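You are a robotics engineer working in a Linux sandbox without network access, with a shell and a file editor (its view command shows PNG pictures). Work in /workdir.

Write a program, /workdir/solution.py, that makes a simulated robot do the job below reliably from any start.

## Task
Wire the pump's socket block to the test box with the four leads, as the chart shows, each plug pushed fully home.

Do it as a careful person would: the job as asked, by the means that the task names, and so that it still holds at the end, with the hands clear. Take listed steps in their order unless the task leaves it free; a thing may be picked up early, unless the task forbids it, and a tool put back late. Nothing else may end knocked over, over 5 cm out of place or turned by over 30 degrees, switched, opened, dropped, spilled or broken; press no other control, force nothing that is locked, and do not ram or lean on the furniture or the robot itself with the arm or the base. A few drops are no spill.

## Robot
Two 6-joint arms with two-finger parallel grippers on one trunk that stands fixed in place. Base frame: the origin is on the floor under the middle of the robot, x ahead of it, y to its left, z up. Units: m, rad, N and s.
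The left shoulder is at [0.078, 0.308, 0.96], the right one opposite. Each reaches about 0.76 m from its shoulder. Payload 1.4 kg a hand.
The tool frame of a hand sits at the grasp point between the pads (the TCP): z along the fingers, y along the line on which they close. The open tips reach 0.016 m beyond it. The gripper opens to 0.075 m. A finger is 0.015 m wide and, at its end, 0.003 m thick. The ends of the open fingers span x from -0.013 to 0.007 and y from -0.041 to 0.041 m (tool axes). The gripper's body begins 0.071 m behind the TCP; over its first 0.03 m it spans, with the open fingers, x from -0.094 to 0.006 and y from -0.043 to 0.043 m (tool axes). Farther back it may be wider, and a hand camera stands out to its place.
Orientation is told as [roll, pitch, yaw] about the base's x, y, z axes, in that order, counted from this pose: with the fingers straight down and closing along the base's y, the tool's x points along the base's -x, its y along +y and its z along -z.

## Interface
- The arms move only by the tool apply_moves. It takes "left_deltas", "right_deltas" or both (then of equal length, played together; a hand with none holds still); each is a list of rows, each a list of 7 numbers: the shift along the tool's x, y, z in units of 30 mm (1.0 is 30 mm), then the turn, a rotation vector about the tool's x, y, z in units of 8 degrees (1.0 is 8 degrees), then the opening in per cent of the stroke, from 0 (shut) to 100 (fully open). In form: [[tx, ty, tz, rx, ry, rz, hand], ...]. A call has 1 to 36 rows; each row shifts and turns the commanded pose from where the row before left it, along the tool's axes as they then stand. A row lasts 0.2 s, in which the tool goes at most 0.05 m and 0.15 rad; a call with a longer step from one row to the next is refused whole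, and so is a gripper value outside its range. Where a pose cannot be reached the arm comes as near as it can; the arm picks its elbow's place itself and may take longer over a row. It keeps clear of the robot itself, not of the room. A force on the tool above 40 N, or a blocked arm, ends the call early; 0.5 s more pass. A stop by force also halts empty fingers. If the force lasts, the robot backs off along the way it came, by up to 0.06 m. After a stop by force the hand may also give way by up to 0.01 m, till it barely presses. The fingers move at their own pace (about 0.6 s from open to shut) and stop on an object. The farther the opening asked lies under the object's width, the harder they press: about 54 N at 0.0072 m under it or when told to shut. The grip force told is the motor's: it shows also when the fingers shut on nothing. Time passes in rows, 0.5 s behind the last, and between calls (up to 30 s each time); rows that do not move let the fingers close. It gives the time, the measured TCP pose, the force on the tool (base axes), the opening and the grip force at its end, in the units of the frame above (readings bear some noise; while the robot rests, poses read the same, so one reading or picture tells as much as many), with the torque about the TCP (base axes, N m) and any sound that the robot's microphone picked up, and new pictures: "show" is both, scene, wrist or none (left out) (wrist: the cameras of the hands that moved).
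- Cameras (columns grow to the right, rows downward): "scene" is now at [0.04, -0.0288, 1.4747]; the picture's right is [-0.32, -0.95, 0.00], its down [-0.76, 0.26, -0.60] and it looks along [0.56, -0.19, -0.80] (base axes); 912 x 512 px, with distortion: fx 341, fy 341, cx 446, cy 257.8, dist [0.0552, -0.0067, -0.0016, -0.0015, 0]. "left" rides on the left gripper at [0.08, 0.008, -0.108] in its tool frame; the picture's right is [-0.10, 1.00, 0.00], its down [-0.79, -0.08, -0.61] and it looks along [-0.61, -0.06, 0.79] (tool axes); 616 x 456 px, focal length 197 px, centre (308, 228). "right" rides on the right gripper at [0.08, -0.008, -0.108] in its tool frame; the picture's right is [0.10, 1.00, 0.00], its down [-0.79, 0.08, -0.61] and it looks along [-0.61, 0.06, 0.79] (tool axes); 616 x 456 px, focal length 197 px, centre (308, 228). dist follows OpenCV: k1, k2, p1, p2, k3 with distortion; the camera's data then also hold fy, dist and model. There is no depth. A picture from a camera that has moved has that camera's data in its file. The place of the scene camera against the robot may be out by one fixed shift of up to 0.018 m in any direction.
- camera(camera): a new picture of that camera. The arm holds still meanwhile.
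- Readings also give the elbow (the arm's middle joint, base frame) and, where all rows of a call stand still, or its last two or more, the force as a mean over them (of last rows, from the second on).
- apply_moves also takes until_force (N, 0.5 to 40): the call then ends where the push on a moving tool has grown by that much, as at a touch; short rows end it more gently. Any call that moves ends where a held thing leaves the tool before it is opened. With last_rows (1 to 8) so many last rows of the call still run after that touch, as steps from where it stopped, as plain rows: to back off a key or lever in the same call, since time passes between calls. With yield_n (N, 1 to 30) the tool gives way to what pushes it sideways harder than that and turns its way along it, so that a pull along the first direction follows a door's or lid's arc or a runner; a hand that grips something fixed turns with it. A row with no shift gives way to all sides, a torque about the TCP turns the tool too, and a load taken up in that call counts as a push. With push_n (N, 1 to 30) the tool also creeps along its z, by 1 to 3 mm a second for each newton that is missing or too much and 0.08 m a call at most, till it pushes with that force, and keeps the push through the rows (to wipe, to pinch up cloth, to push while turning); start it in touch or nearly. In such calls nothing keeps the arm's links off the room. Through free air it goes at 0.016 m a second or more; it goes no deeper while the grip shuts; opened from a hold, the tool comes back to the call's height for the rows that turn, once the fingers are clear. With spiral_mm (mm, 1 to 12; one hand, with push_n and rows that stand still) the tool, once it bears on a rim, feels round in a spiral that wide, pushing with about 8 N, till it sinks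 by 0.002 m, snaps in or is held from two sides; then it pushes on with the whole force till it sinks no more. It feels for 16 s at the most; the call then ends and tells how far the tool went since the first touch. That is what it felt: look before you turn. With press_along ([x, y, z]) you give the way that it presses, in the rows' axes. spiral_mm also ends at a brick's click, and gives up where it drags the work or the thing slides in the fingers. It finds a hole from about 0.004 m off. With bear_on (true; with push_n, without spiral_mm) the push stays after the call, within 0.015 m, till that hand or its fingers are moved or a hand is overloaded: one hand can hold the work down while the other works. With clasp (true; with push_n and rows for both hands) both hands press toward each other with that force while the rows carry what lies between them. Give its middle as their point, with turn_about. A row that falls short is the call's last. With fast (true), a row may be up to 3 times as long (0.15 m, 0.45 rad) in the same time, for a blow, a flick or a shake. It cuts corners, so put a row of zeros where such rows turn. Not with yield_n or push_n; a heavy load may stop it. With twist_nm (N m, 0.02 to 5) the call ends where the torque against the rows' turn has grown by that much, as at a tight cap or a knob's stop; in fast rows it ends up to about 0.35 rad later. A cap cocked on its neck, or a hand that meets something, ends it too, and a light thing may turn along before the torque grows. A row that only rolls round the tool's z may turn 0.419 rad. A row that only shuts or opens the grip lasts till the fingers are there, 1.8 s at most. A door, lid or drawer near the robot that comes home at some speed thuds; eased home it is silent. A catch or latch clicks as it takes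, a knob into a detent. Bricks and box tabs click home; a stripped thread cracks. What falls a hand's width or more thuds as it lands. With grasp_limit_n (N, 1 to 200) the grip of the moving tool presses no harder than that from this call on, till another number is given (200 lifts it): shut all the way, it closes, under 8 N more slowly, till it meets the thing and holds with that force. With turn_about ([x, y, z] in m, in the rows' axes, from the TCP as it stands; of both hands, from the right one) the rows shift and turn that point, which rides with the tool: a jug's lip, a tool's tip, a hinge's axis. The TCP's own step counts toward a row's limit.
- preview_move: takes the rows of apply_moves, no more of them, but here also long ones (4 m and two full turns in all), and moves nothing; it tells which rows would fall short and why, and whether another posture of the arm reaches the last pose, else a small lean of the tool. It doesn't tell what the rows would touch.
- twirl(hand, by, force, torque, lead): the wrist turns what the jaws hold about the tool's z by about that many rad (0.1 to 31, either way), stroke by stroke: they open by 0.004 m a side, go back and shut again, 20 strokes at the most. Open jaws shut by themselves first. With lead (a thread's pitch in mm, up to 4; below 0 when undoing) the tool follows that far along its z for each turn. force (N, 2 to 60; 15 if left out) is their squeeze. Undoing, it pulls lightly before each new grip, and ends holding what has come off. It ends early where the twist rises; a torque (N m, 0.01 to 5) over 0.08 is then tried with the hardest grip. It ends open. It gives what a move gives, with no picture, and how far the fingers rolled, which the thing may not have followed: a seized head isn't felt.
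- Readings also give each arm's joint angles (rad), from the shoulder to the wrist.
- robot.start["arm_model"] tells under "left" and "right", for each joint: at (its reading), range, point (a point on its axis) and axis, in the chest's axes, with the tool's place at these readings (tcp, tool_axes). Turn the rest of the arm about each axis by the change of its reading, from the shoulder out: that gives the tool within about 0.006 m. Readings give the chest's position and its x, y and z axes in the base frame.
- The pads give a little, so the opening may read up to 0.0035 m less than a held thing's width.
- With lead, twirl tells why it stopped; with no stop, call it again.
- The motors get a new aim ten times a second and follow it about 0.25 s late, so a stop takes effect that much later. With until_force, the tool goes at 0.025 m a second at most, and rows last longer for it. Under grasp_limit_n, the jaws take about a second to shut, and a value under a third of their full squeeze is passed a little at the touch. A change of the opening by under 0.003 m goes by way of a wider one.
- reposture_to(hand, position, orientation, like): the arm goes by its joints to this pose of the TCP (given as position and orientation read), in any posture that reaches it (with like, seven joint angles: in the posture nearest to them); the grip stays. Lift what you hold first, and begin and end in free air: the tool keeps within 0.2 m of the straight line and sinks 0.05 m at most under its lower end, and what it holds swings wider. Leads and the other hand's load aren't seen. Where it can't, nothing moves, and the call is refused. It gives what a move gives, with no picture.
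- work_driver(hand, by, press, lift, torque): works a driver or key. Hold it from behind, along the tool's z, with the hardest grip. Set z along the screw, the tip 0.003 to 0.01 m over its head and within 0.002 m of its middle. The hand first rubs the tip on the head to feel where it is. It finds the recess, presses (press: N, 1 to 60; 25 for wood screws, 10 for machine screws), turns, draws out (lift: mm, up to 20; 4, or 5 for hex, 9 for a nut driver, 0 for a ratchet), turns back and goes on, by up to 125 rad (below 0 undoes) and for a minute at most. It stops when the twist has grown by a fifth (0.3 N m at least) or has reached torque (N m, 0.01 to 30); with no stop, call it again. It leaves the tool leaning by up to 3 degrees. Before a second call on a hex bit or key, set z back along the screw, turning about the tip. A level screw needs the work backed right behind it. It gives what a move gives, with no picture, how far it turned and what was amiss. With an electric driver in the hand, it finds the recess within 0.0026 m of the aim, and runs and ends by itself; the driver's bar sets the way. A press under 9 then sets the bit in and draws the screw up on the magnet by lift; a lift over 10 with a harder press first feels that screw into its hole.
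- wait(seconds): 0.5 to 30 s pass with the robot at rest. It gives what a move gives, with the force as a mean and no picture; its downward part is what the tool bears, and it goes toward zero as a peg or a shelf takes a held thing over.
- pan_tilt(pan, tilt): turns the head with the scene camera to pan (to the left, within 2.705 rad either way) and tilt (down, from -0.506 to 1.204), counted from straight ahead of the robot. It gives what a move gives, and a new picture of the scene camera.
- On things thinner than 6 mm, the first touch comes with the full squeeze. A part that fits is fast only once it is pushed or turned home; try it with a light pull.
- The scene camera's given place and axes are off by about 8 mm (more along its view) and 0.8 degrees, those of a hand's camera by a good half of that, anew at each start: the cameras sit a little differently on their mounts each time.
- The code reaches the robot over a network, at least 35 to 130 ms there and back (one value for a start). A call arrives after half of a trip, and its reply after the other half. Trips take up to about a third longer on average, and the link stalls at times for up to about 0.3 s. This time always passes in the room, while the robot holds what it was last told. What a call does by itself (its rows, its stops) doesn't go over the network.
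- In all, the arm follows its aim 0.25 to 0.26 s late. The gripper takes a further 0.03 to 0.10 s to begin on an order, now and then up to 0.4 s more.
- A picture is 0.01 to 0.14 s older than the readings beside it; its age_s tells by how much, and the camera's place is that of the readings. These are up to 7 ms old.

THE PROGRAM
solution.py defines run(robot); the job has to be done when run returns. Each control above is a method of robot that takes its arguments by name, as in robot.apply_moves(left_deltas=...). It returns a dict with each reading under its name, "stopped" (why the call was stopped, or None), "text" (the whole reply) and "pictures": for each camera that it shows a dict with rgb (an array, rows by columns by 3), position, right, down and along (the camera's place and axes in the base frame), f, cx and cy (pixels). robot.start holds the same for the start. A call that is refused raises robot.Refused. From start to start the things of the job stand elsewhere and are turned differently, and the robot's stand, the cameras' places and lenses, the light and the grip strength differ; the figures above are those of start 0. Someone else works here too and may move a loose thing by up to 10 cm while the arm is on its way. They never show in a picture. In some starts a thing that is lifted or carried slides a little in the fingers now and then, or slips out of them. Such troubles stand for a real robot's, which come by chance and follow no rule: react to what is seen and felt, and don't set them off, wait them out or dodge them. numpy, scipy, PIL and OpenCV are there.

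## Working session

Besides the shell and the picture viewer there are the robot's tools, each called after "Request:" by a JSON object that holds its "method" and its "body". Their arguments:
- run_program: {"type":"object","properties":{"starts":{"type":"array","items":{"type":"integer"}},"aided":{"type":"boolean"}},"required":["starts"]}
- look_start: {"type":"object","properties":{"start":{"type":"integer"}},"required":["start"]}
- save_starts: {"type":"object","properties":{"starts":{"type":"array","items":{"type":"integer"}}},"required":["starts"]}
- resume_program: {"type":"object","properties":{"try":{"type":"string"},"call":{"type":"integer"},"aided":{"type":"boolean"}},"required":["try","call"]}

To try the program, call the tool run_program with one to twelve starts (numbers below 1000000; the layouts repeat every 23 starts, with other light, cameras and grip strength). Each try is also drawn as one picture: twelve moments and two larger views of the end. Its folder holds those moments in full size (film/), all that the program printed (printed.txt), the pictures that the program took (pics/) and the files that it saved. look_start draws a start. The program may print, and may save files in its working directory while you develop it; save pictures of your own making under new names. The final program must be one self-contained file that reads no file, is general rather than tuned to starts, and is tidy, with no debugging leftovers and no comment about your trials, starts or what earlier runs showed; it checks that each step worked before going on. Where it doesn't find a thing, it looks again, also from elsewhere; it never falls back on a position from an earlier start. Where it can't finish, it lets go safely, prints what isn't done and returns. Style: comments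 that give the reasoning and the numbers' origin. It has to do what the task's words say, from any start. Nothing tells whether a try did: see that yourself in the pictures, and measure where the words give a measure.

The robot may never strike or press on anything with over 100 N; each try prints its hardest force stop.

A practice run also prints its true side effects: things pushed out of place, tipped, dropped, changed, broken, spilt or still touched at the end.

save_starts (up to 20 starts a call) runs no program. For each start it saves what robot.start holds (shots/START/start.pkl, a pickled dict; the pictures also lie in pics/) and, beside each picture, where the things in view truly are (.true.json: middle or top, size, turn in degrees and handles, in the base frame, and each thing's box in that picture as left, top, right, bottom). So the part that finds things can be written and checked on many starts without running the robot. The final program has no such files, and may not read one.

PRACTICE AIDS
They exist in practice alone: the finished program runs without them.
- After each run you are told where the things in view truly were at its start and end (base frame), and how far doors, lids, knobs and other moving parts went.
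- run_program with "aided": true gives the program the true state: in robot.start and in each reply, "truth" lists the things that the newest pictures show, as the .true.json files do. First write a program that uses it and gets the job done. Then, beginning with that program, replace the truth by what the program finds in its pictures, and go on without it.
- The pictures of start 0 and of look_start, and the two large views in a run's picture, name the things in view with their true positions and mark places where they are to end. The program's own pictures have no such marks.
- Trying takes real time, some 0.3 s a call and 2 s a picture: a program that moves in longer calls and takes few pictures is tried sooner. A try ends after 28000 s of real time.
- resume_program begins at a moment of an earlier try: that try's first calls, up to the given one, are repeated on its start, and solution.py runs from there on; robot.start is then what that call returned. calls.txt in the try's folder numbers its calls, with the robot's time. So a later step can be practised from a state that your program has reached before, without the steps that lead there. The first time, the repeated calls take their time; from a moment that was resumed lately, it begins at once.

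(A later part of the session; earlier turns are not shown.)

Request:
{"method": "run_program", "body": {"starts": [161,162,163,164,165,166,167,168,169,170,171,181]}}

```text
start 161: the program ran to its end; ended at 618 s after 460 calls; force stops 0; side effects: none; picture: runs/031_start161/film.png
truly, at the start (base frame, m): green test lead middle [0.453, 0.199, 0.743]; green plug middle [0.579, 0.242, 0.747], turned -82.0 degrees; green plug middle [0.587, 0.189, 0.747], turned -83.0 degrees; red test lead middle [0.407, -0.533, 0.743]; red plug middle [0.54, -0.524, 0.747], turned -98.0 degrees; red plug middle [0.532, -0.577, 0.747], turned -98.0 degrees; blue test lead middle [0.435, 0.299, 0.744]; blue plug middle [0.518, 0.405, 0.747], turned -51.0 degrees; blue plug middle [0.552, 0.362, 0.747], turned -54.0 degrees; yellow test lead middle [0.571, -0.403, 0.743]; yellow plug middle [0.697, -0.36, 0.747], turned -83.0 degrees; yellow plug middle [0.704, -0.414, 0.747], turned -83.0 degrees
truly, at the end (base frame, m): green test lead middle [0.437, 0.021, 0.774]; green plug middle [0.483, -0.16, 0.785], turned -91.0 degrees; green plug middle [0.483, 0.135, 0.785], turned -90.0 degrees; red test lead middle [0.392, 0.006, 0.771]; red plug middle [0.483, 0.09, 0.785], turned -89.0 degrees; red plug middle [0.483, -0.08, 0.785], turned -90.0 degrees; blue test lead middle [0.425, 0.011, 0.774]; blue plug middle [0.483, 0.045, 0.785], turned -90.0 degrees; blue plug middle [0.483, -0.12, 0.785], turned -90.0 degrees; yellow test lead middle [0.419, -0.131, 0.774]; yellow plug middle [0.483, 0.0, 0.785], turned 90.0 degrees; yellow plug middle [0.483, -0.24, 0.785], turned -90.0 degrees
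All four leads are wired as the chart shows, and their plugs are home.

start 162: the program ran to its end; ended at 702 s after 526 calls; force stops 0; side effects: none; picture: runs/031_start162/film.png
truly, at the start (base frame, m): green test lead middle [0.507, 0.177, 0.743]; green plug middle [0.627, 0.2, 0.747], turned -74.0 degrees; green plug middle [0.641, 0.148, 0.747], turned -74.0 degrees; red test lead middle [0.419, -0.616, 0.743]; red plug middle [0.536, -0.552, 0.747], turned -73.0 degrees; red plug middle [0.552, -0.603, 0.747], turned -73.0 degrees; blue test lead middle [0.634, 0.314, 0.743]; blue plug middle [0.767, 0.3, 0.747], turned -107.0 degrees; blue plug middle [0.751, 0.249, 0.747], turned -107.0 degrees; yellow test lead middle [0.584, -0.408, 0.743]; yellow plug middle [0.721, -0.413, 0.747], turned -128.0 degrees
truly, at the end (base frame, m): green test lead middle [0.395, -0.064, 0.77]; green plug middle [0.483, -0.21, 0.785], turned -91.0 degrees; green plug middle [0.483, 0.085, 0.785], turned -90.0 degrees; red test lead middle [0.388, -0.033, 0.779]; red plug middle [0.483, 0.04, 0.785], turned -89.0 degrees; red plug middle [0.483, -0.13, 0.785], turned -90.0 degrees; blue test lead middle [0.38, -0.062, 0.771]; blue plug middle [0.483, -0.005, 0.785], turned -90.0 degrees; blue plug middle [0.483, -0.17, 0.785], turned 89.0 degrees; yellow test lead middle [0.405, -0.162, 0.768]; yellow plug middle [0.483, -0.29, 0.785], turned -90.0 degrees; yellow plug middle [0.483, -0.05, 0.785], turned -90.0 degrees
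All four leads are wired as the chart shows, and their plugs are home.

start 163: the program ran to its end; ended at 679 s after 485 calls; force stops 0; side effects: none; picture: runs/031_start163/film.png
truly, at the start (base frame, m): green test lead middle [0.442, 0.269, 0.744]; green plug middle [0.568, 0.205, 0.747], turned -120.0 degrees; green plug middle [0.525, 0.177, 0.747], turned -126.0 degrees; red test lead middle [0.497, -0.416, 0.743]; red plug middle [0.628, -0.441, 0.747], turned -112.0 degrees; red plug middle [0.607, -0.491, 0.747], turned -112.0 degrees; blue test lead middle [0.555, 0.325, 0.743]; blue plug middle [0.679, 0.374, 0.747], turned -79.0 degrees; blue plug middle [0.688, 0.321, 0.747], turned -80.0 degrees; yellow test lead middle [0.567, -0.385, 0.743]; yellow plug middle [0.697, -0.352, 0.747], turned -87.0 degrees; yellow plug middle [0.699, -0.406, 0.747], turned -88.0 degrees
truly, at the end (base frame, m): green test lead middle [0.42, -0.013, 0.762]; green plug middle [0.483, 0.135, 0.785], turned -90.0 degrees; green plug middle [0.482, -0.16, 0.785], turned -91.0 degrees; red test lead middle [0.428, -0.054, 0.783]; red plug middle [0.483, -0.08, 0.785], turned -91.0 degrees; red plug middle [0.483, 0.09, 0.785], turned -89.0 degrees; blue test lead middle [0.382, -0.007, 0.769]; blue plug middle [0.483, 0.045, 0.785], turned -90.0 degrees; blue plug middle [0.483, -0.12, 0.785], turned 90.0 degrees; yellow test lead middle [0.442, -0.157, 0.775]; yellow plug middle [0.483, -0.24, 0.785], turned -90.0 degrees; yellow plug middle [0.483, 0.0, 0.785], turned -90.0 degrees
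All four leads are wired as the chart shows, and their plugs are home.

start 164: the program ran to its end; ended at 729 s after 540 calls; force stops 0; side effects: none; picture: runs/031_start164/film.png
truly, at the start (base frame, m): green test lead middle [0.576, 0.26, 0.743]; green plug middle [0.709, 0.246, 0.747], turned -108.0 degrees; green plug middle [0.692, 0.195, 0.747], turned -108.0 degrees; red test lead middle [0.632, -0.457, 0.743]; red plug middle [0.761, -0.423, 0.747], turned -87.0 degrees; red plug middle [0.763, -0.477, 0.747], turned -87.0 degrees; blue test lead middle [0.421, 0.446, 0.743]; blue plug middle [0.545, 0.397, 0.747], turned -123.0 degrees; blue plug middle [0.515, 0.351, 0.747], turned -123.0 degrees; yellow test lead middle [0.522, -0.372, 0.743]; yellow plug middle [0.659, -0.358, 0.747], turned -107.0 degrees; yellow plug middle [0.643, -0.408, 0.747], turned -106.0 degrees
truly, at the end (base frame, m): green test lead middle [0.395, -0.015, 0.768]; green plug middle [0.483, -0.16, 0.785], turned -90.0 degrees; green plug middle [0.483, 0.135, 0.785], turned -90.0 degrees; red test lead middle [0.389, -0.028, 0.78]; red plug middle [0.483, 0.09, 0.785], turned 91.0 degrees; red plug middle [0.483, -0.08, 0.785], turned -90.0 degrees; blue test lead middle [0.379, -0.024, 0.776]; blue plug middle [0.483, 0.045, 0.785], turned -90.0 degrees; blue plug middle [0.483, -0.12, 0.785], turned 89.0 degrees; yellow test lead middle [0.374, -0.122, 0.774]; yellow plug middle [0.483, -0.24, 0.785], turned -90.0 degrees; yellow plug middle [0.483, 0.0, 0.785], turned -90.0 degrees
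All four leads are wired as the chart shows, and their plugs are home.

start 165: the program ran to its end; ended at 750 s after 530 calls; force stops 0; side effects: none; picture: runs/031_start165/film.png
truly, at the start (base frame, m): green test lead middle [0.418, 0.151, 0.743]; green plug middle [0.542, 0.2, 0.747], turned -81.0 degrees; green plug middle [0.552, 0.146, 0.747], turned -80.0 degrees; red test lead middle [0.574, -0.45, 0.743]; red plug middle [0.707, -0.463, 0.747], turned -107.0 degrees; red plug middle [0.691, -0.515, 0.747], turned -107.0 degrees; blue test lead middle [0.564, 0.184, 0.743]; blue plug middle [0.687, 0.238, 0.747], turned -78.0 degrees; blue plug middle [0.698, 0.185, 0.747], turned -78.0 degrees; yellow test lead middle [0.512, -0.412, 0.744]; yellow plug middle [0.636, -0.366, 0.747], turned -82.0 degrees; yellow plug middle [0.648, -0.42, 0.747], turned -84.0 degrees
truly, at the end (base frame, m): green test lead middle [0.428, -0.058, 0.763]; green plug middle [0.483, 0.085, 0.785], turned -90.0 degrees; green plug middle [0.483, -0.21, 0.785], turned -91.0 degrees; red test lead middle [0.389, -0.068, 0.778]; red plug middle [0.483, 0.04, 0.785], turned 91.0 degrees; red plug middle [0.483, -0.13, 0.785], turned -90.0 degrees; blue test lead middle [0.437, -0.039, 0.77]; blue plug middle [0.483, -0.17, 0.785], turned -91.0 degrees; blue plug middle [0.483, -0.005, 0.785], turned -90.0 degrees; yellow test lead middle [0.371, -0.172, 0.774]; yellow plug middle [0.483, -0.29, 0.785], turned -90.0 degrees; yellow plug middle [0.483, -0.05, 0.785], turned -90.0 degrees
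All four leads are wired as the chart shows, and their plugs are home.

start 166: the program ran to its end; ended at 675 s after 518 calls; force stops 0; side effects: none; picture: runs/031_start166/film.png
truly, at the start (base frame, m): green test lead middle [0.605, 0.225, 0.743]; green plug middle [0.734, 0.24, 0.747], turned -88.0 degrees; red test lead middle [0.415, -0.53, 0.743]; red plug middle [0.548, -0.516, 0.747], turned -96.0 degrees; red plug middle [0.542, -0.57, 0.747], turned -96.0 degrees; blue test lead middle [0.61, 0.397, 0.743]; blue plug middle [0.737, 0.355, 0.747], turned -119.0 degrees; blue plug middle [0.71, 0.308, 0.747], turned -119.0 degrees; yellow test lead middle [0.513, -0.373, 0.743]; yellow plug middle [0.647, -0.349, 0.747], turned -97.0 degrees; yellow plug middle [0.64, -0.402, 0.747], turned -97.0 degrees
truly, at the end (base frame, m): green test lead middle [0.4, -0.013, 0.772]; green plug middle [0.483, -0.16, 0.785], turned -91.0 degrees; green plug middle [0.483, 0.135, 0.785], turned -90.0 degrees; red test lead middle [0.387, 0.024, 0.782]; red plug middle [0.483, 0.09, 0.785], turned -90.0 degrees; red plug middle [0.483, -0.08, 0.785], turned -90.0 degrees; blue test lead middle [0.374, -0.003, 0.777]; blue plug middle [0.483, -0.12, 0.785], turned -91.0 degrees; blue plug middle [0.483, 0.045, 0.785], turned -90.0 degrees; yellow test lead middle [0.414, -0.156, 0.774]; yellow plug middle [0.483, -0.24, 0.785], turned -90.0 degrees; yellow plug middle [0.483, 0.0, 0.785], turned -90.0 degrees
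All four leads are wired as the chart shows, and their plugs are home.

start 167: the program ran to its end; ended at 826 s after 605 calls; force stops 0; side effects: none; picture: runs/031_start167/film.png
truly, at the start (base frame, m): green test lead middle [0.547, 0.225, 0.743]; green plug middle [0.664, 0.256, 0.747], turned -69.0 degrees; green plug middle [0.684, 0.206, 0.747], turned -69.0 degrees; red test lead middle [0.621, -0.455, 0.743]; red plug middle [0.714, -0.361, 0.747], turned -55.0 degrees; red plug middle [0.745, -0.404, 0.747], turned -55.0 degrees; blue test lead middle [0.512, 0.444, 0.743]; blue plug middle [0.637, 0.398, 0.747], turned -122.0 degrees; blue plug middle [0.609, 0.352, 0.747], turned -122.0 degrees; yellow test lead middle [0.484, -0.373, 0.743]; yellow plug middle [0.621, -0.364, 0.747], turned -111.0 degrees; yellow plug middle [0.602, -0.414, 0.747], turned -111.0 degrees
truly, at the end (base frame, m): green test lead middle [0.39, -0.015, 0.77]; green plug middle [0.483, -0.16, 0.785], turned -90.0 degrees; green plug middle [0.483, 0.135, 0.785], turned -90.0 degrees; red test lead middle [0.375, 0.001, 0.773]; red plug middle [0.483, 0.09, 0.784], turned 90.0 degrees; red plug middle [0.483, -0.08, 0.785], turned -90.0 degrees; blue test lead middle [0.385, -0.005, 0.761]; blue plug middle [0.483, -0.12, 0.785], turned -90.0 degrees; blue plug middle [0.483, 0.045, 0.785], turned -90.0 degrees; yellow test lead middle [0.426, -0.086, 0.766]; yellow plug middle [0.483, -0.24, 0.785], turned -90.0 degrees; yellow plug middle [0.483, 0.0, 0.785], turned 90.0 degrees
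All four leads are wired as the chart shows, and their plugs are home.

start 168: the program ran to its end; ended at 797 s after 602 calls; force stops 0; side effects: none; picture: runs/031_start168/film.png
truly, at the start (base frame, m): green test lead middle [0.538, 0.209, 0.744]; green plug middle [0.655, 0.245, 0.747], turned -67.0 degrees; green plug middle [0.676, 0.196, 0.747], turned -67.0 degrees; red test lead middle [0.397, -0.561, 0.743]; red plug middle [0.509, -0.504, 0.747], turned -78.0 degrees; red plug middle [0.523, -0.517, 0.747], turned -61.0 degrees; blue test lead middle [0.512, 0.278, 0.743]; blue plug middle [0.608, 0.37, 0.747], turned -58.0 degrees; blue plug middle [0.637, 0.324, 0.747], turned -58.0 degrees; yellow test lead middle [0.454, -0.439, 0.743]; yellow plug middle [0.561, -0.359, 0.747], turned -64.0 degrees; yellow plug middle [0.584, -0.407, 0.747], turned -65.0 degrees
truly, at the end (base frame, m): green test lead middle [0.39, -0.013, 0.772]; green plug middle [0.483, -0.16, 0.785], turned -91.0 degrees; green plug middle [0.483, 0.135, 0.785], turned -90.0 degrees; red test lead middle [0.382, -0.007, 0.794]; red plug middle [0.483, -0.08, 0.785], turned -90.0 degrees; red plug middle [0.483, 0.09, 0.785], turned 91.0 degrees; blue test lead middle [0.383, -0.01, 0.772]; blue plug middle [0.483, 0.045, 0.785], turned -90.0 degrees; blue plug middle [0.483, -0.12, 0.785], turned 90.0 degrees; yellow test lead middle [0.39, -0.124, 0.77]; yellow plug middle [0.483, -0.24, 0.785], turned -90.0 degrees; yellow plug middle [0.483, 0.0, 0.785], turned -89.0 degrees
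All four leads are wired as the chart shows, and their plugs are home.

start 169: the program ran to its end; ended at 744 s after 525 calls; force stops 0; side effects: none; picture: runs/031_start169/film.png
truly, at the start (base frame, m): green test lead middle [0.499, 0.228, 0.743]; green plug middle [0.616, 0.255, 0.747], turned -69.0 degrees; green plug middle [0.634, 0.205, 0.747], turned -69.0 degrees; red test lead middle [0.593, -0.432, 0.743]; red plug middle [0.713, -0.374, 0.747], turned -76.0 degrees; red plug middle [0.727, -0.426, 0.747], turned -76.0 degrees; blue test lead middle [0.401, 0.337, 0.743]; blue plug middle [0.532, 0.361, 0.747], turned -91.0 degrees; blue plug middle [0.531, 0.307, 0.747], turned -91.0 degrees; yellow test lead middle [0.473, -0.351, 0.743]; yellow plug middle [0.608, -0.317, 0.747], turned -112.0 degrees; yellow plug middle [0.588, -0.367, 0.747], turned -112.0 degrees
truly, at the end (base frame, m): green test lead middle [0.389, -0.014, 0.768]; green plug middle [0.483, -0.16, 0.785], turned -91.0 degrees; green plug middle [0.483, 0.135, 0.785], turned -90.0 degrees; red test lead middle [0.398, -0.041, 0.777]; red plug middle [0.483, 0.089, 0.785], turned 91.0 degrees; red plug middle [0.483, -0.08, 0.785], turned -90.0 degrees; blue test lead middle [0.378, -0.018, 0.767]; blue plug middle [0.483, -0.12, 0.785], turned -90.0 degrees; blue plug middle [0.483, 0.045, 0.785], turned -90.0 degrees; yellow test lead middle [0.397, -0.117, 0.768]; yellow plug middle [0.483, -0.24, 0.785], turned -90.0 degrees; yellow plug middle [0.483, 0.0, 0.785], turned -89.0 degrees
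All four leads are wired as the chart shows, and their plugs are home.

start 170: the program ran to its end; ended at 667 s after 484 calls; force stops 0; side effects: none; picture: runs/031_start170/film.png
truly, at the start (base frame, m): green test lead middle [0.394, 0.168, 0.743]; green plug middle [0.503, 0.245, 0.747], turned -66.0 degrees; green plug middle [0.525, 0.195, 0.747], turned -66.0 degrees; red test lead middle [0.493, -0.486, 0.743]; red plug middle [0.621, -0.449, 0.747], turned -85.0 degrees; red plug middle [0.626, -0.502, 0.747], turned -85.0 degrees; blue test lead middle [0.538, 0.366, 0.743]; blue plug middle [0.67, 0.388, 0.747], turned -92.0 degrees; blue plug middle [0.668, 0.334, 0.747], turned -92.0 degrees; yellow test lead middle [0.543, -0.38, 0.743]; yellow plug middle [0.672, -0.345, 0.747], turned -86.0 degrees; yellow plug middle [0.676, -0.399, 0.747], turned -86.0 degrees
truly, at the end (base frame, m): green test lead middle [0.422, -0.011, 0.764]; green plug middle [0.483, 0.135, 0.785], turned -90.0 degrees; green plug middle [0.483, -0.16, 0.785], turned -91.0 degrees; red test lead middle [0.38, -0.015, 0.779]; red plug middle [0.483, 0.09, 0.785], turned 91.0 degrees; red plug middle [0.483, -0.08, 0.785], turned -90.0 degrees; blue test lead middle [0.379, -0.014, 0.771]; blue plug middle [0.483, 0.045, 0.785], turned -90.0 degrees; blue plug middle [0.483, -0.12, 0.785], turned 89.0 degrees; yellow test lead middle [0.413, -0.153, 0.772]; yellow plug middle [0.483, -0.24, 0.785], turned -90.0 degrees; yellow plug middle [0.483, 0.0, 0.785], turned -90.0 degrees
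All four leads are wired as the chart shows, and their plugs are home.

start 171: the program ran to its end; ended at 685 s after 517 calls; force stops 0; side effects: none; picture: runs/031_start171/film.png
truly, at the start (base frame, m): green test lead middle [0.433, 0.206, 0.744]; green plug middle [0.558, 0.253, 0.747], turned -82.0 degrees; green plug middle [0.566, 0.199, 0.747], turned -81.0 degrees; red test lead middle [0.653, -0.454, 0.743]; red plug middle [0.742, -0.355, 0.747], turned -54.0 degrees; red plug middle [0.774, -0.398, 0.747], turned -54.0 degrees; blue test lead middle [0.488, 0.298, 0.743]; blue plug middle [0.58, 0.395, 0.747], turned -55.0 degrees; blue plug middle [0.611, 0.351, 0.747], turned -55.0 degrees; yellow test lead middle [0.374, -0.466, 0.743]; yellow plug middle [0.498, -0.415, 0.747], turned -79.0 degrees; yellow plug middle [0.508, -0.468, 0.747], turned -79.0 degrees
truly, at the end (base frame, m): green test lead middle [0.419, -0.019, 0.762]; green plug middle [0.483, 0.135, 0.785], turned -90.0 degrees; green plug middle [0.483, -0.16, 0.785], turned -90.0 degrees; red test lead middle [0.389, -0.015, 0.779]; red plug middle [0.483, 0.089, 0.785], turned 91.0 degrees; red plug middle [0.483, -0.08, 0.785], turned -90.0 degrees; blue test lead middle [0.39, -0.001, 0.768]; blue plug middle [0.483, -0.12, 0.785], turned -90.0 degrees; blue plug middle [0.483, 0.045, 0.785], turned -90.0 degrees; yellow test lead middle [0.395, -0.123, 0.777]; yellow plug middle [0.483, 0.0, 0.785], turned 90.0 degrees; yellow plug middle [0.483, -0.24, 0.785], turned -90.0 degrees
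All four leads are wired as the chart shows, and their plugs are home.

start 181: the program ran to its end; ended at 765 s after 581 calls; force stops 0; side effects: none; picture: runs/031_start181/film.png
truly, at the start (base frame, m): green test lead middle [0.452, 0.222, 0.743]; green plug middle [0.566, 0.225, 0.747], turned -73.0 degrees; red test lead middle [0.454, -0.443, 0.743]; red plug middle [0.588, -0.435, 0.747], turned -98.0 degrees; red plug middle [0.58, -0.488, 0.747], turned -98.0 degrees; blue test lead middle [0.55, 0.394, 0.743]; blue plug middle [0.682, 0.412, 0.747], turned -94.0 degrees; blue plug middle [0.679, 0.359, 0.747], turned -94.0 degrees; yellow test lead middle [0.507, -0.349, 0.743]; yellow plug middle [0.643, -0.339, 0.747], turned -105.0 degrees; yellow plug middle [0.629, -0.391, 0.747], turned -105.0 degrees
truly, at the end (base frame, m): green test lead middle [0.417, -0.011, 0.76]; green plug middle [0.483, 0.135, 0.785], turned -90.0 degrees; green plug middle [0.483, -0.16, 0.785], turned -91.0 degrees; red test lead middle [0.386, -0.02, 0.776]; red plug middle [0.483, 0.09, 0.785], turned 91.0 degrees; red plug middle [0.483, -0.08, 0.785], turned -90.0 degrees; blue test lead middle [0.377, -0.002, 0.775]; blue plug middle [0.483, -0.12, 0.785], turned -91.0 degrees; blue plug middle [0.483, 0.045, 0.785], turned -90.0 degrees; yellow test lead middle [0.39, -0.1, 0.769]; yellow plug middle [0.483, -0.24, 0.785], turned -90.0 degrees; yellow plug middle [0.483, 0.0, 0.785], turned -90.0 degrees
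All four leads are wired as the chart shows, and their plugs are home.
```

View /workdir/runs/031_start163/film.png

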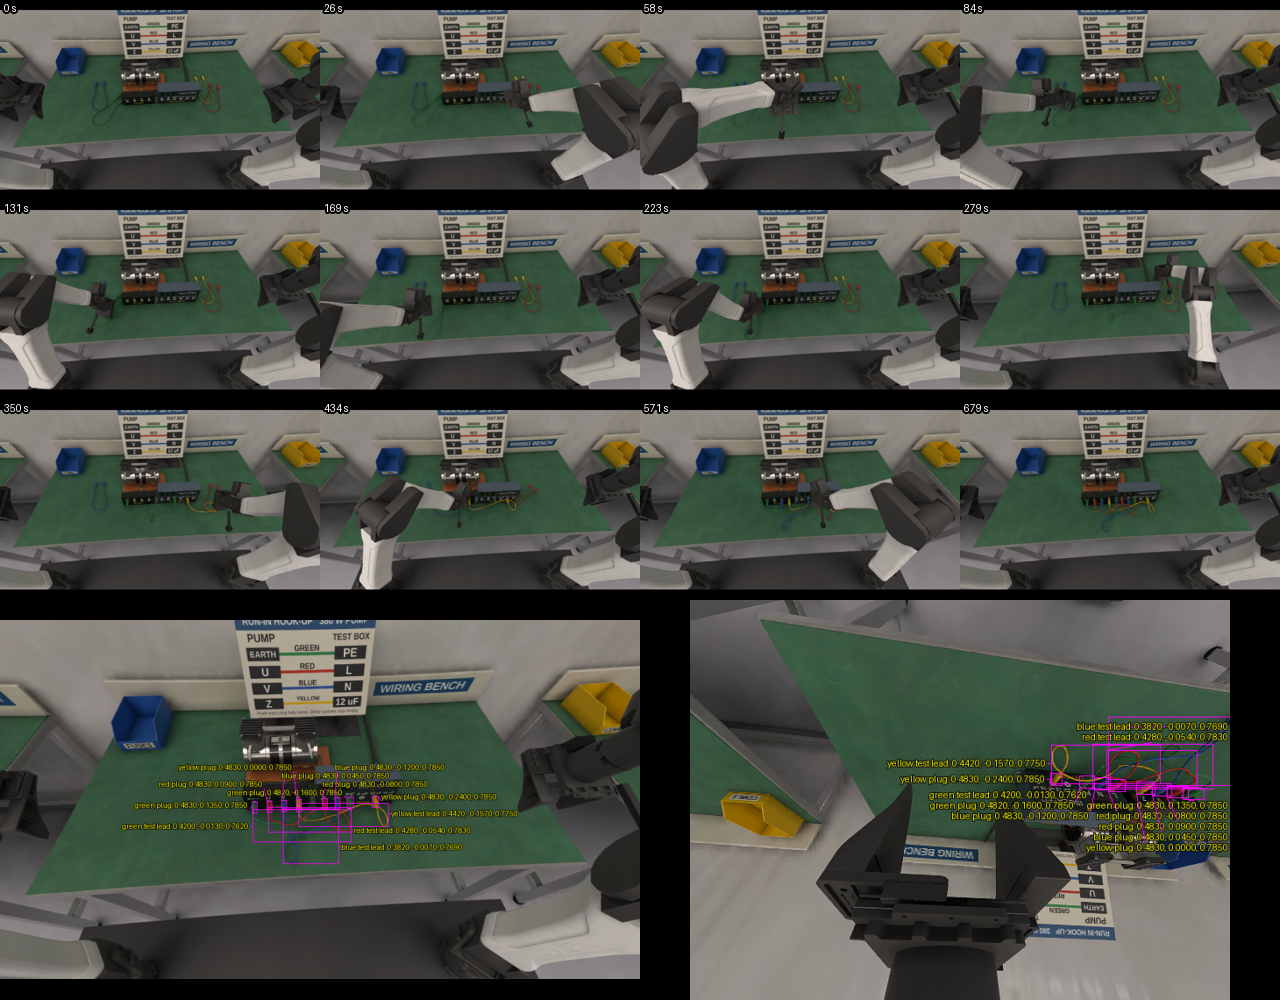

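Request:
{"method": "save_starts", "body": {"starts": [126,149]}}

```text
start 126: the simulator could not run this start; take another
start 149: the simulator could not run this start; take another
```

```bash
cd /workdir; cp solution.py final_031.py; ls runs | tail -30; ls -d runs/*start126* runs/*start149*; df -h /workdir | tail -1
```

```text
026_start56
026_start57
026_start60
026_start61
026_start63
026_start64
026_start66
027_start139
027_start141
027_start143
027_start144
027_start147
027_start148
027_start152
027_start153
027_start155
027_start156
027_start158
031_start161
031_start162
031_start163
031_start164
031_start165
031_start166
031_start167
031_start168
031_start169
031_start170
031_start171
031_start181
/dev/vda        252G   11G   71G  13% /ls: cannot access 'runs/*start126*': No such file or directory
ls: cannot access 'runs/*start149*': No such file or directory
```

```bash
cd /workdir; cmp solution.py final_031.py && echo same; wc -l solution.py; ls runs | tail -20; cat nn.sh
```

```text
same
1603 solution.py
027_start144
027_start147
027_start148
027_start152
027_start153
027_start155
027_start156
027_start158
031_start161
031_start162
031_start163
031_start164
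031_start165
031_start166
031_start167
031_start168
031_start169
031_start170
031_start171
031_start181
#!/bin/bash
grep -v -e creep -e align -e slide -e 'seen.*doubt [4-9]' -e 'seen.*doubt [1-9][0-9]' -e '  f [12]' -e before -e ' near ' runs/$1/notes.txt | sed 's/cmd-pos \[[^]]*\]//' | cut -c1-${2:-170}
```

Request:
{"method": "run_program", "body": {"starts": [172,173,174,175,176,177,178,179,180,182,183,195]}}

```text
start 172: the program ran to its end; ended at 670 s after 537 calls; force stops 0; side effects: none; picture: runs/033_start172/film.png
truly, at the start (base frame, m): green test lead middle [0.526, 0.357, 0.743]; green plug middle [0.655, 0.392, 0.747], turned -87.0 degrees; green plug middle [0.658, 0.338, 0.747], turned -87.0 degrees; red test lead middle [0.437, -0.476, 0.743]; red plug middle [0.555, -0.413, 0.747], turned -73.0 degrees; red plug middle [0.57, -0.464, 0.747], turned -73.0 degrees; blue test lead middle [0.64, 0.481, 0.743]; blue plug middle [0.774, 0.474, 0.747], turned -104.0 degrees; blue plug middle [0.76, 0.422, 0.747], turned -104.0 degrees; yellow test lead middle [0.545, -0.309, 0.743]; yellow plug middle [0.66, -0.288, 0.747], turned -68.0 degrees; yellow plug middle [0.68, -0.338, 0.747], turned -68.0 degrees
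truly, at the end (base frame, m): green test lead middle [0.395, 0.1, 0.771]; green plug middle [0.483, -0.06, 0.785], turned -90.0 degrees; green plug middle [0.483, 0.235, 0.785], turned -90.0 degrees; red test lead middle [0.399, 0.098, 0.789]; red plug middle [0.483, 0.19, 0.785], turned -89.0 degrees; red plug middle [0.483, 0.02, 0.785], turned -90.0 degrees; blue test lead middle [0.38, 0.076, 0.779]; blue plug middle [0.483, 0.145, 0.785], turned -90.0 degrees; blue plug middle [0.483, -0.02, 0.785], turned 90.0 degrees; yellow test lead middle [0.412, -0.048, 0.773]; yellow plug middle [0.483, 0.1, 0.785], turned 90.0 degrees; yellow plug middle [0.483, -0.14, 0.785], turned -90.0 degrees
All four leads are wired as the chart shows, and their plugs are home.

start 173: the program ran to its end; ended at 782 s after 565 calls; force stops 0; side effects: none; picture: runs/033_start173/film.png
truly, at the start (base frame, m): green test lead middle [0.53, 0.227, 0.744]; green plug middle [0.659, 0.262, 0.747], turned -87.0 degrees; green plug middle [0.662, 0.208, 0.747], turned -87.0 degrees; red test lead middle [0.595, -0.402, 0.746]; red plug middle [0.722, -0.437, 0.747], turned -117.0 degrees; red plug middle [0.698, -0.485, 0.747], turned -117.0 degrees; blue test lead middle [0.454, 0.256, 0.743]; blue plug middle [0.538, 0.359, 0.747], turned -51.0 degrees; blue plug middle [0.572, 0.318, 0.747], turned -51.0 degrees; yellow test lead middle [0.5, -0.414, 0.743]; yellow plug middle [0.63, -0.387, 0.747], turned -90.0 degrees; yellow plug middle [0.63, -0.44, 0.747], turned -90.0 degrees
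truly, at the end (base frame, m): green test lead middle [0.414, 0.005, 0.775]; green plug middle [0.483, -0.16, 0.785], turned -91.0 degrees; green plug middle [0.483, 0.135, 0.785], turned -90.0 degrees; red test lead middle [0.389, 0.02, 0.762]; red plug middle [0.483, -0.08, 0.785], turned -90.0 degrees; red plug middle [0.483, 0.09, 0.785], turned -89.0 degrees; blue test lead middle [0.41, 0.027, 0.76]; blue plug middle [0.483, -0.12, 0.785], turned -91.0 degrees; blue plug middle [0.483, 0.045, 0.785], turned -91.0 degrees; yellow test lead middle [0.393, -0.12, 0.763]; yellow plug middle [0.483, -0.24, 0.785], turned -90.0 degrees; yellow plug middle [0.483, 0.0, 0.785], turned -89.0 degrees
All four leads are wired as the chart shows, and their plugs are home.

start 174: the program ran to its end; ended at 640 s after 488 calls; force stops 0; side effects: none; picture: runs/033_start174/film.png
truly, at the start (base frame, m): green test lead middle [0.447, 0.225, 0.743]; green plug middle [0.542, 0.319, 0.747], turned -57.0 degrees; green plug middle [0.571, 0.274, 0.747], turned -57.0 degrees; red test lead middle [0.511, -0.541, 0.743]; red plug middle [0.613, -0.456, 0.747], turned -62.0 degrees; red plug middle [0.639, -0.503, 0.747], turned -62.0 degrees; blue test lead middle [0.487, 0.355, 0.743]; blue plug middle [0.577, 0.454, 0.747], turned -54.0 degrees; blue plug middle [0.608, 0.411, 0.747], turned -54.0 degrees; yellow test lead middle [0.398, -0.389, 0.743]; yellow plug middle [0.53, -0.365, 0.747], turned -91.0 degrees; yellow plug middle [0.529, -0.419, 0.747], turned -91.0 degrees
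truly, at the end (base frame, m): green test lead middle [0.417, 0.038, 0.77]; green plug middle [0.483, 0.185, 0.785], turned -90.0 degrees; green plug middle [0.483, -0.11, 0.785], turned 89.0 degrees; red test lead middle [0.392, 0.051, 0.776]; red plug middle [0.483, 0.139, 0.785], turned -89.0 degrees; red plug middle [0.483, -0.03, 0.785], turned -90.0 degrees; blue test lead middle [0.393, 0.049, 0.766]; blue plug middle [0.483, -0.07, 0.785], turned -91.0 degrees; blue plug middle [0.483, 0.095, 0.785], turned -90.0 degrees; yellow test lead middle [0.397, -0.073, 0.762]; yellow plug middle [0.483, -0.19, 0.785], turned -90.0 degrees; yellow plug middle [0.483, 0.05, 0.785], turned -89.0 degrees
All four leads are wired as the chart shows, and their plugs are home.

start 175: the program ran to its end; ended at 708 s after 500 calls; force stops 0; side effects: none; picture: runs/033_start175/film.png
truly, at the start (base frame, m): green test lead middle [0.463, 0.228, 0.743]; green plug middle [0.589, 0.202, 0.747], turned -107.0 degrees; green plug middle [0.574, 0.151, 0.747], turned -107.0 degrees; red test lead middle [0.558, -0.46, 0.743]; red plug middle [0.689, -0.488, 0.747], turned -114.0 degrees; red plug middle [0.666, -0.537, 0.747], turned -112.0 degrees; blue test lead middle [0.608, 0.315, 0.743]; blue plug middle [0.71, 0.4, 0.747], turned -62.0 degrees; blue plug middle [0.736, 0.353, 0.747], turned -62.0 degrees; yellow test lead middle [0.524, -0.405, 0.744]; yellow plug middle [0.634, -0.33, 0.747], turned -67.0 degrees; yellow plug middle [0.655, -0.378, 0.747], turned -68.0 degrees
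truly, at the end (base frame, m): green test lead middle [0.397, -0.006, 0.773]; green plug middle [0.483, -0.16, 0.785], turned -91.0 degrees; green plug middle [0.483, 0.135, 0.785], turned -90.0 degrees; red test lead middle [0.392, -0.014, 0.782]; red plug middle [0.483, 0.09, 0.785], turned 91.0 degrees; red plug middle [0.483, -0.08, 0.785], turned -90.0 degrees; blue test lead middle [0.401, 0.016, 0.773]; blue plug middle [0.483, 0.045, 0.785], turned -90.0 degrees; blue plug middle [0.483, -0.12, 0.785], turned 90.0 degrees; yellow test lead middle [0.376, -0.115, 0.777]; yellow plug middle [0.483, -0.24, 0.785], turned -90.0 degrees; yellow plug middle [0.483, 0.0, 0.785], turned -90.0 degrees
All four leads are wired as the chart shows, and their plugs are home.

start 176: the program ran to its end; ended at 668 s after 507 calls; force stops 0; side effects: none; picture: runs/033_start176/film.png
truly, at the start (base frame, m): green test lead middle [0.438, 0.283, 0.743]; green plug middle [0.565, 0.324, 0.747], turned -84.0 degrees; green plug middle [0.57, 0.27, 0.747], turned -84.0 degrees; red test lead middle [0.394, -0.431, 0.743]; red plug middle [0.523, -0.466, 0.747], turned -117.0 degrees; red plug middle [0.498, -0.514, 0.747], turned -117.0 degrees; blue test lead middle [0.423, 0.387, 0.743]; blue plug middle [0.55, 0.431, 0.747], turned -82.0 degrees; blue plug middle [0.557, 0.377, 0.747], turned -82.0 degrees; yellow test lead middle [0.566, -0.314, 0.743]; yellow plug middle [0.703, -0.297, 0.747], turned -108.0 degrees; yellow plug middle [0.686, -0.347, 0.747], turned -108.0 degrees
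truly, at the end (base frame, m): green test lead middle [0.395, 0.035, 0.77]; green plug middle [0.483, -0.11, 0.785], turned -90.0 degrees; green plug middle [0.483, 0.185, 0.785], turned -90.0 degrees; red test lead middle [0.39, 0.071, 0.781]; red plug middle [0.483, 0.14, 0.785], turned -89.0 degrees; red plug middle [0.483, -0.03, 0.785], turned -90.0 degrees; blue test lead middle [0.376, 0.025, 0.776]; blue plug middle [0.483, 0.095, 0.785], turned -90.0 degrees; blue plug middle [0.483, -0.07, 0.785], turned 89.0 degrees; yellow test lead middle [0.388, -0.069, 0.773]; yellow plug middle [0.483, -0.19, 0.785], turned -90.0 degrees; yellow plug middle [0.483, 0.05, 0.785], turned -89.0 degrees
All four leads are wired as the chart shows, and their plugs are home.

start 177: the program ran to its end; ended at 736 s after 528 calls; force stops 0; side effects: none; picture: runs/033_start177/film.png
truly, at the start (base frame, m): green test lead middle [0.555, 0.132, 0.744]; green plug middle [0.675, 0.168, 0.747], turned -71.0 degrees; green plug middle [0.692, 0.117, 0.747], turned -71.0 degrees; red test lead middle [0.521, -0.569, 0.743]; red plug middle [0.647, -0.615, 0.747], turned -119.0 degrees; red plug middle [0.618, -0.659, 0.747], turned -122.0 degrees; blue test lead middle [0.493, 0.224, 0.743]; blue plug middle [0.595, 0.31, 0.747], turned -62.0 degrees; blue plug middle [0.621, 0.262, 0.747], turned -62.0 degrees; yellow test lead middle [0.547, -0.518, 0.744]; yellow plug middle [0.64, -0.433, 0.747], turned -63.0 degrees; yellow plug middle [0.685, -0.48, 0.747], turned -69.0 degrees
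truly, at the end (base frame, m): green test lead middle [0.396, -0.113, 0.767]; green plug middle [0.482, -0.26, 0.785], turned -91.0 degrees; green plug middle [0.483, 0.035, 0.785], turned -90.0 degrees; red test lead middle [0.379, -0.114, 0.779]; red plug middle [0.483, -0.01, 0.785], turned 90.0 degrees; red plug middle [0.483, -0.18, 0.785], turned -90.0 degrees; blue test lead middle [0.381, -0.144, 0.774]; blue plug middle [0.483, -0.055, 0.785], turned -90.0 degrees; blue plug middle [0.483, -0.22, 0.785], turned 89.0 degrees; yellow test lead middle [0.394, -0.225, 0.765]; yellow plug middle [0.483, -0.34, 0.785], turned -90.0 degrees; yellow plug middle [0.483, -0.1, 0.785], turned -90.0 degrees
All four leads are wired as the chart shows, and their plugs are home.

start 178: the program ran to its end; ended at 769 s after 565 calls; force stops 0; side effects: none; picture: runs/033_start178/film.png
truly, at the start (base frame, m): green test lead middle [0.469, 0.221, 0.747]; green plug middle [0.573, 0.208, 0.747], turned -100.0 degrees; green plug middle [0.567, 0.166, 0.747], turned -97.0 degrees; red test lead middle [0.606, -0.474, 0.743]; red plug middle [0.735, -0.433, 0.747], turned -87.0 degrees; red plug middle [0.738, -0.486, 0.747], turned -87.0 degrees; blue test lead middle [0.444, 0.309, 0.744]; blue plug middle [0.568, 0.361, 0.747], turned -78.0 degrees; blue plug middle [0.578, 0.309, 0.747], turned -79.0 degrees; yellow test lead middle [0.458, -0.357, 0.743]; yellow plug middle [0.591, -0.363, 0.747], turned -104.0 degrees; yellow plug middle [0.578, -0.415, 0.747], turned -104.0 degrees
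truly, at the end (base frame, m): green test lead middle [0.402, -0.009, 0.782]; green plug middle [0.483, -0.16, 0.785], turned -91.0 degrees; green plug middle [0.483, 0.135, 0.785], turned -90.0 degrees; red test lead middle [0.382, -0.008, 0.78]; red plug middle [0.483, 0.09, 0.785], turned 91.0 degrees; red plug middle [0.483, -0.08, 0.785], turned -90.0 degrees; blue test lead middle [0.382, -0.018, 0.761]; blue plug middle [0.483, -0.12, 0.785], turned -91.0 degrees; blue plug middle [0.483, 0.045, 0.785], turned -90.0 degrees; yellow test lead middle [0.397, -0.121, 0.763]; yellow plug middle [0.483, -0.24, 0.785], turned -90.0 degrees; yellow plug middle [0.483, 0.0, 0.785], turned -89.0 degrees
All four leads are wired as the chart shows, and their plugs are home.

start 179: the program ran to its end; ended at 729 s after 544 calls; force stops 0; side effects: none; picture: runs/033_start179/film.png
truly, at the start (base frame, m): green test lead middle [0.467, 0.301, 0.743]; green plug middle [0.599, 0.281, 0.747], turned -110.0 degrees; green plug middle [0.581, 0.231, 0.747], turned -110.0 degrees; red test lead middle [0.617, -0.415, 0.743]; red plug middle [0.742, -0.36, 0.747], turned -106.0 degrees; red plug middle [0.727, -0.412, 0.747], turned -106.0 degrees; blue test lead middle [0.61, 0.274, 0.747]; blue plug middle [0.742, 0.273, 0.747], turned -100.0 degrees; blue plug middle [0.733, 0.221, 0.747], turned -100.0 degrees; yellow test lead middle [0.521, -0.349, 0.743]
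truly, at the end (base frame, m): green test lead middle [0.394, -0.012, 0.775]; green plug middle [0.483, -0.16, 0.785], turned -90.0 degrees; green plug middle [0.483, 0.135, 0.785], turned -90.0 degrees; red test lead middle [0.387, -0.042, 0.786]; red plug middle [0.483, 0.089, 0.785], turned 91.0 degrees; red plug middle [0.483, -0.08, 0.785], turned -90.0 degrees; blue test lead middle [0.37, -0.006, 0.775]; blue plug middle [0.483, -0.12, 0.785], turned -91.0 degrees; blue plug middle [0.483, 0.045, 0.785], turned -90.0 degrees; yellow test lead middle [0.38, -0.13, 0.775]; yellow plug middle [0.483, -0.24, 0.785], turned -90.0 degrees; yellow plug middle [0.483, 0.0, 0.785], turned -90.0 degrees
All four leads are wired as the chart shows, and their plugs are home.

start 180: the program ran to its end; ended at 725 s after 517 calls; force stops 0; side effects: none; picture: runs/033_start180/film.png
truly, at the start (base frame, m): green test lead middle [0.467, 0.183, 0.744]; green plug middle [0.6, 0.179, 0.747], turned -103.0 degrees; green plug middle [0.588, 0.127, 0.747], turned -103.0 degrees; red test lead middle [0.626, -0.52, 0.743]; red plug middle [0.75, -0.477, 0.747], turned -124.0 degrees; red plug middle [0.719, -0.521, 0.747], turned -124.0 degrees; blue test lead middle [0.549, 0.201, 0.743]; blue plug middle [0.681, 0.224, 0.747], turned -91.0 degrees; blue plug middle [0.679, 0.17, 0.747], turned -91.0 degrees; yellow test lead middle [0.439, -0.503, 0.743]; yellow plug middle [0.565, -0.461, 0.747], turned -83.0 degrees
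truly, at the end (base frame, m): green test lead middle [0.397, -0.115, 0.767]; green plug middle [0.483, -0.26, 0.785], turned -91.0 degrees; green plug middle [0.483, 0.035, 0.785], turned -90.0 degrees; red test lead middle [0.387, -0.117, 0.778]; red plug middle [0.483, -0.01, 0.785], turned 91.0 degrees; red plug middle [0.483, -0.18, 0.785], turned -90.0 degrees; blue test lead middle [0.398, -0.093, 0.769]; blue plug middle [0.483, -0.22, 0.785], turned -90.0 degrees; blue plug middle [0.483, -0.055, 0.785], turned -90.0 degrees; yellow test lead middle [0.371, -0.222, 0.774]; yellow plug middle [0.483, -0.34, 0.785], turned -90.0 degrees; yellow plug middle [0.483, -0.1, 0.785], turned -89.0 degrees
All four leads are wired as the chart shows, and their plugs are home.

start 182: the program ran to its end; ended at 677 s after 482 calls; force stops 0; side effects: none; picture: runs/033_start182/film.png
truly, at the start (base frame, m): green test lead middle [0.59, 0.302, 0.743]; green plug middle [0.726, 0.317, 0.747], turned -105.0 degrees; green plug middle [0.712, 0.265, 0.747], turned -105.0 degrees; red test lead middle [0.479, -0.539, 0.743]; red plug middle [0.573, -0.445, 0.747], turned -57.0 degrees; red plug middle [0.603, -0.49, 0.747], turned -57.0 degrees; blue test lead middle [0.456, 0.366, 0.743]; blue plug middle [0.575, 0.427, 0.747], turned -74.0 degrees; blue plug middle [0.589, 0.376, 0.747], turned -74.0 degrees; yellow test lead middle [0.512, -0.341, 0.743]; yellow plug middle [0.644, -0.32, 0.747], turned -69.0 degrees
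truly, at the end (base frame, m): green test lead middle [0.389, 0.033, 0.771]; green plug middle [0.483, -0.11, 0.785], turned -91.0 degrees; green plug middle [0.483, 0.185, 0.785], turned -90.0 degrees; red test lead middle [0.383, 0.007, 0.792]; red plug middle [0.483, -0.03, 0.785], turned -90.0 degrees; red plug middle [0.483, 0.139, 0.785], turned -89.0 degrees; blue test lead middle [0.381, 0.033, 0.774]; blue plug middle [0.483, 0.095, 0.785], turned -90.0 degrees; blue plug middle [0.483, -0.07, 0.785], turned 89.0 degrees; yellow test lead middle [0.385, -0.068, 0.774]; yellow plug middle [0.483, -0.19, 0.785], turned -90.0 degrees; yellow plug middle [0.483, 0.05, 0.785], turned -89.0 degrees
All four leads are wired as the chart shows, and their plugs are home.

start 183: the program ran to its end; ended at 819 s after 615 calls; force stops 0; side effects: none; picture: runs/033_start183/film.png
truly, at the start (base frame, m): green test lead middle [0.43, 0.262, 0.743]; green plug middle [0.563, 0.279, 0.747], turned -94.0 degrees; green plug middle [0.559, 0.225, 0.747], turned -94.0 degrees; red test lead middle [0.533, -0.465, 0.743]; red plug middle [0.67, -0.458, 0.747], turned -122.0 degrees; red plug middle [0.642, -0.504, 0.747], turned -122.0 degrees; blue test lead middle [0.587, 0.418, 0.743]; blue plug middle [0.714, 0.377, 0.747], turned -119.0 degrees; blue plug middle [0.688, 0.33, 0.747], turned -119.0 degrees; yellow test lead middle [0.414, -0.378, 0.743]; yellow plug middle [0.544, -0.348, 0.747], turned -89.0 degrees; yellow plug middle [0.545, -0.402, 0.747], turned -89.0 degrees
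truly, at the end (base frame, m): green test lead middle [0.405, -0.011, 0.771]; green plug middle [0.483, -0.16, 0.785], turned -91.0 degrees; green plug middle [0.483, 0.135, 0.785], turned -90.0 degrees; red test lead middle [0.387, -0.01, 0.783]; red plug middle [0.483, 0.09, 0.785], turned 90.0 degrees; red plug middle [0.483, -0.08, 0.785], turned -90.0 degrees; blue test lead middle [0.378, -0.001, 0.778]; blue plug middle [0.483, -0.12, 0.785], turned -90.0 degrees; blue plug middle [0.483, 0.045, 0.785], turned -90.0 degrees; yellow test lead middle [0.425, -0.101, 0.784]; yellow plug middle [0.483, 0.0, 0.785], turned 90.0 degrees; yellow plug middle [0.483, -0.24, 0.785], turned -90.0 degrees
All four leads are wired as the chart shows, and their plugs are home.

start 195: the program ran to its end; ended at 715 s after 548 calls; force stops 0; side effects: none; picture: runs/033_start195/film.png
truly, at the start (base frame, m): green test lead middle [0.526, 0.357, 0.743]; green plug middle [0.655, 0.391, 0.747], turned -87.0 degrees; green plug middle [0.658, 0.338, 0.747], turned -87.0 degrees; red test lead middle [0.437, -0.476, 0.743]; red plug middle [0.555, -0.413, 0.747], turned -73.0 degrees; red plug middle [0.57, -0.465, 0.747], turned -73.0 degrees; blue test lead middle [0.64, 0.481, 0.743]; blue plug middle [0.774, 0.474, 0.747], turned -104.0 degrees; blue plug middle [0.76, 0.422, 0.747], turned -104.0 degrees; yellow test lead middle [0.545, -0.309, 0.743]; yellow plug middle [0.66, -0.288, 0.747], turned -68.0 degrees; yellow plug middle [0.68, -0.338, 0.747], turned -68.0 degrees
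truly, at the end (base frame, m): green test lead middle [0.393, 0.099, 0.77]; green plug middle [0.483, -0.06, 0.785], turned -90.0 degrees; green plug middle [0.483, 0.235, 0.785], turned -90.0 degrees; red test lead middle [0.4, 0.098, 0.784]; red plug middle [0.483, 0.189, 0.785], turned -88.0 degrees; red plug middle [0.483, 0.02, 0.785], turned -90.0 degrees; blue test lead middle [0.379, 0.075, 0.778]; blue plug middle [0.483, 0.145, 0.785], turned -90.0 degrees; blue plug middle [0.483, -0.02, 0.785], turned 90.0 degrees; yellow test lead middle [0.412, -0.046, 0.773]; yellow plug middle [0.483, 0.1, 0.785], turned 90.0 degrees; yellow plug middle [0.483, -0.14, 0.785], turned -90.0 degrees
All four leads are wired as the chart shows, and their plugs are home.
```

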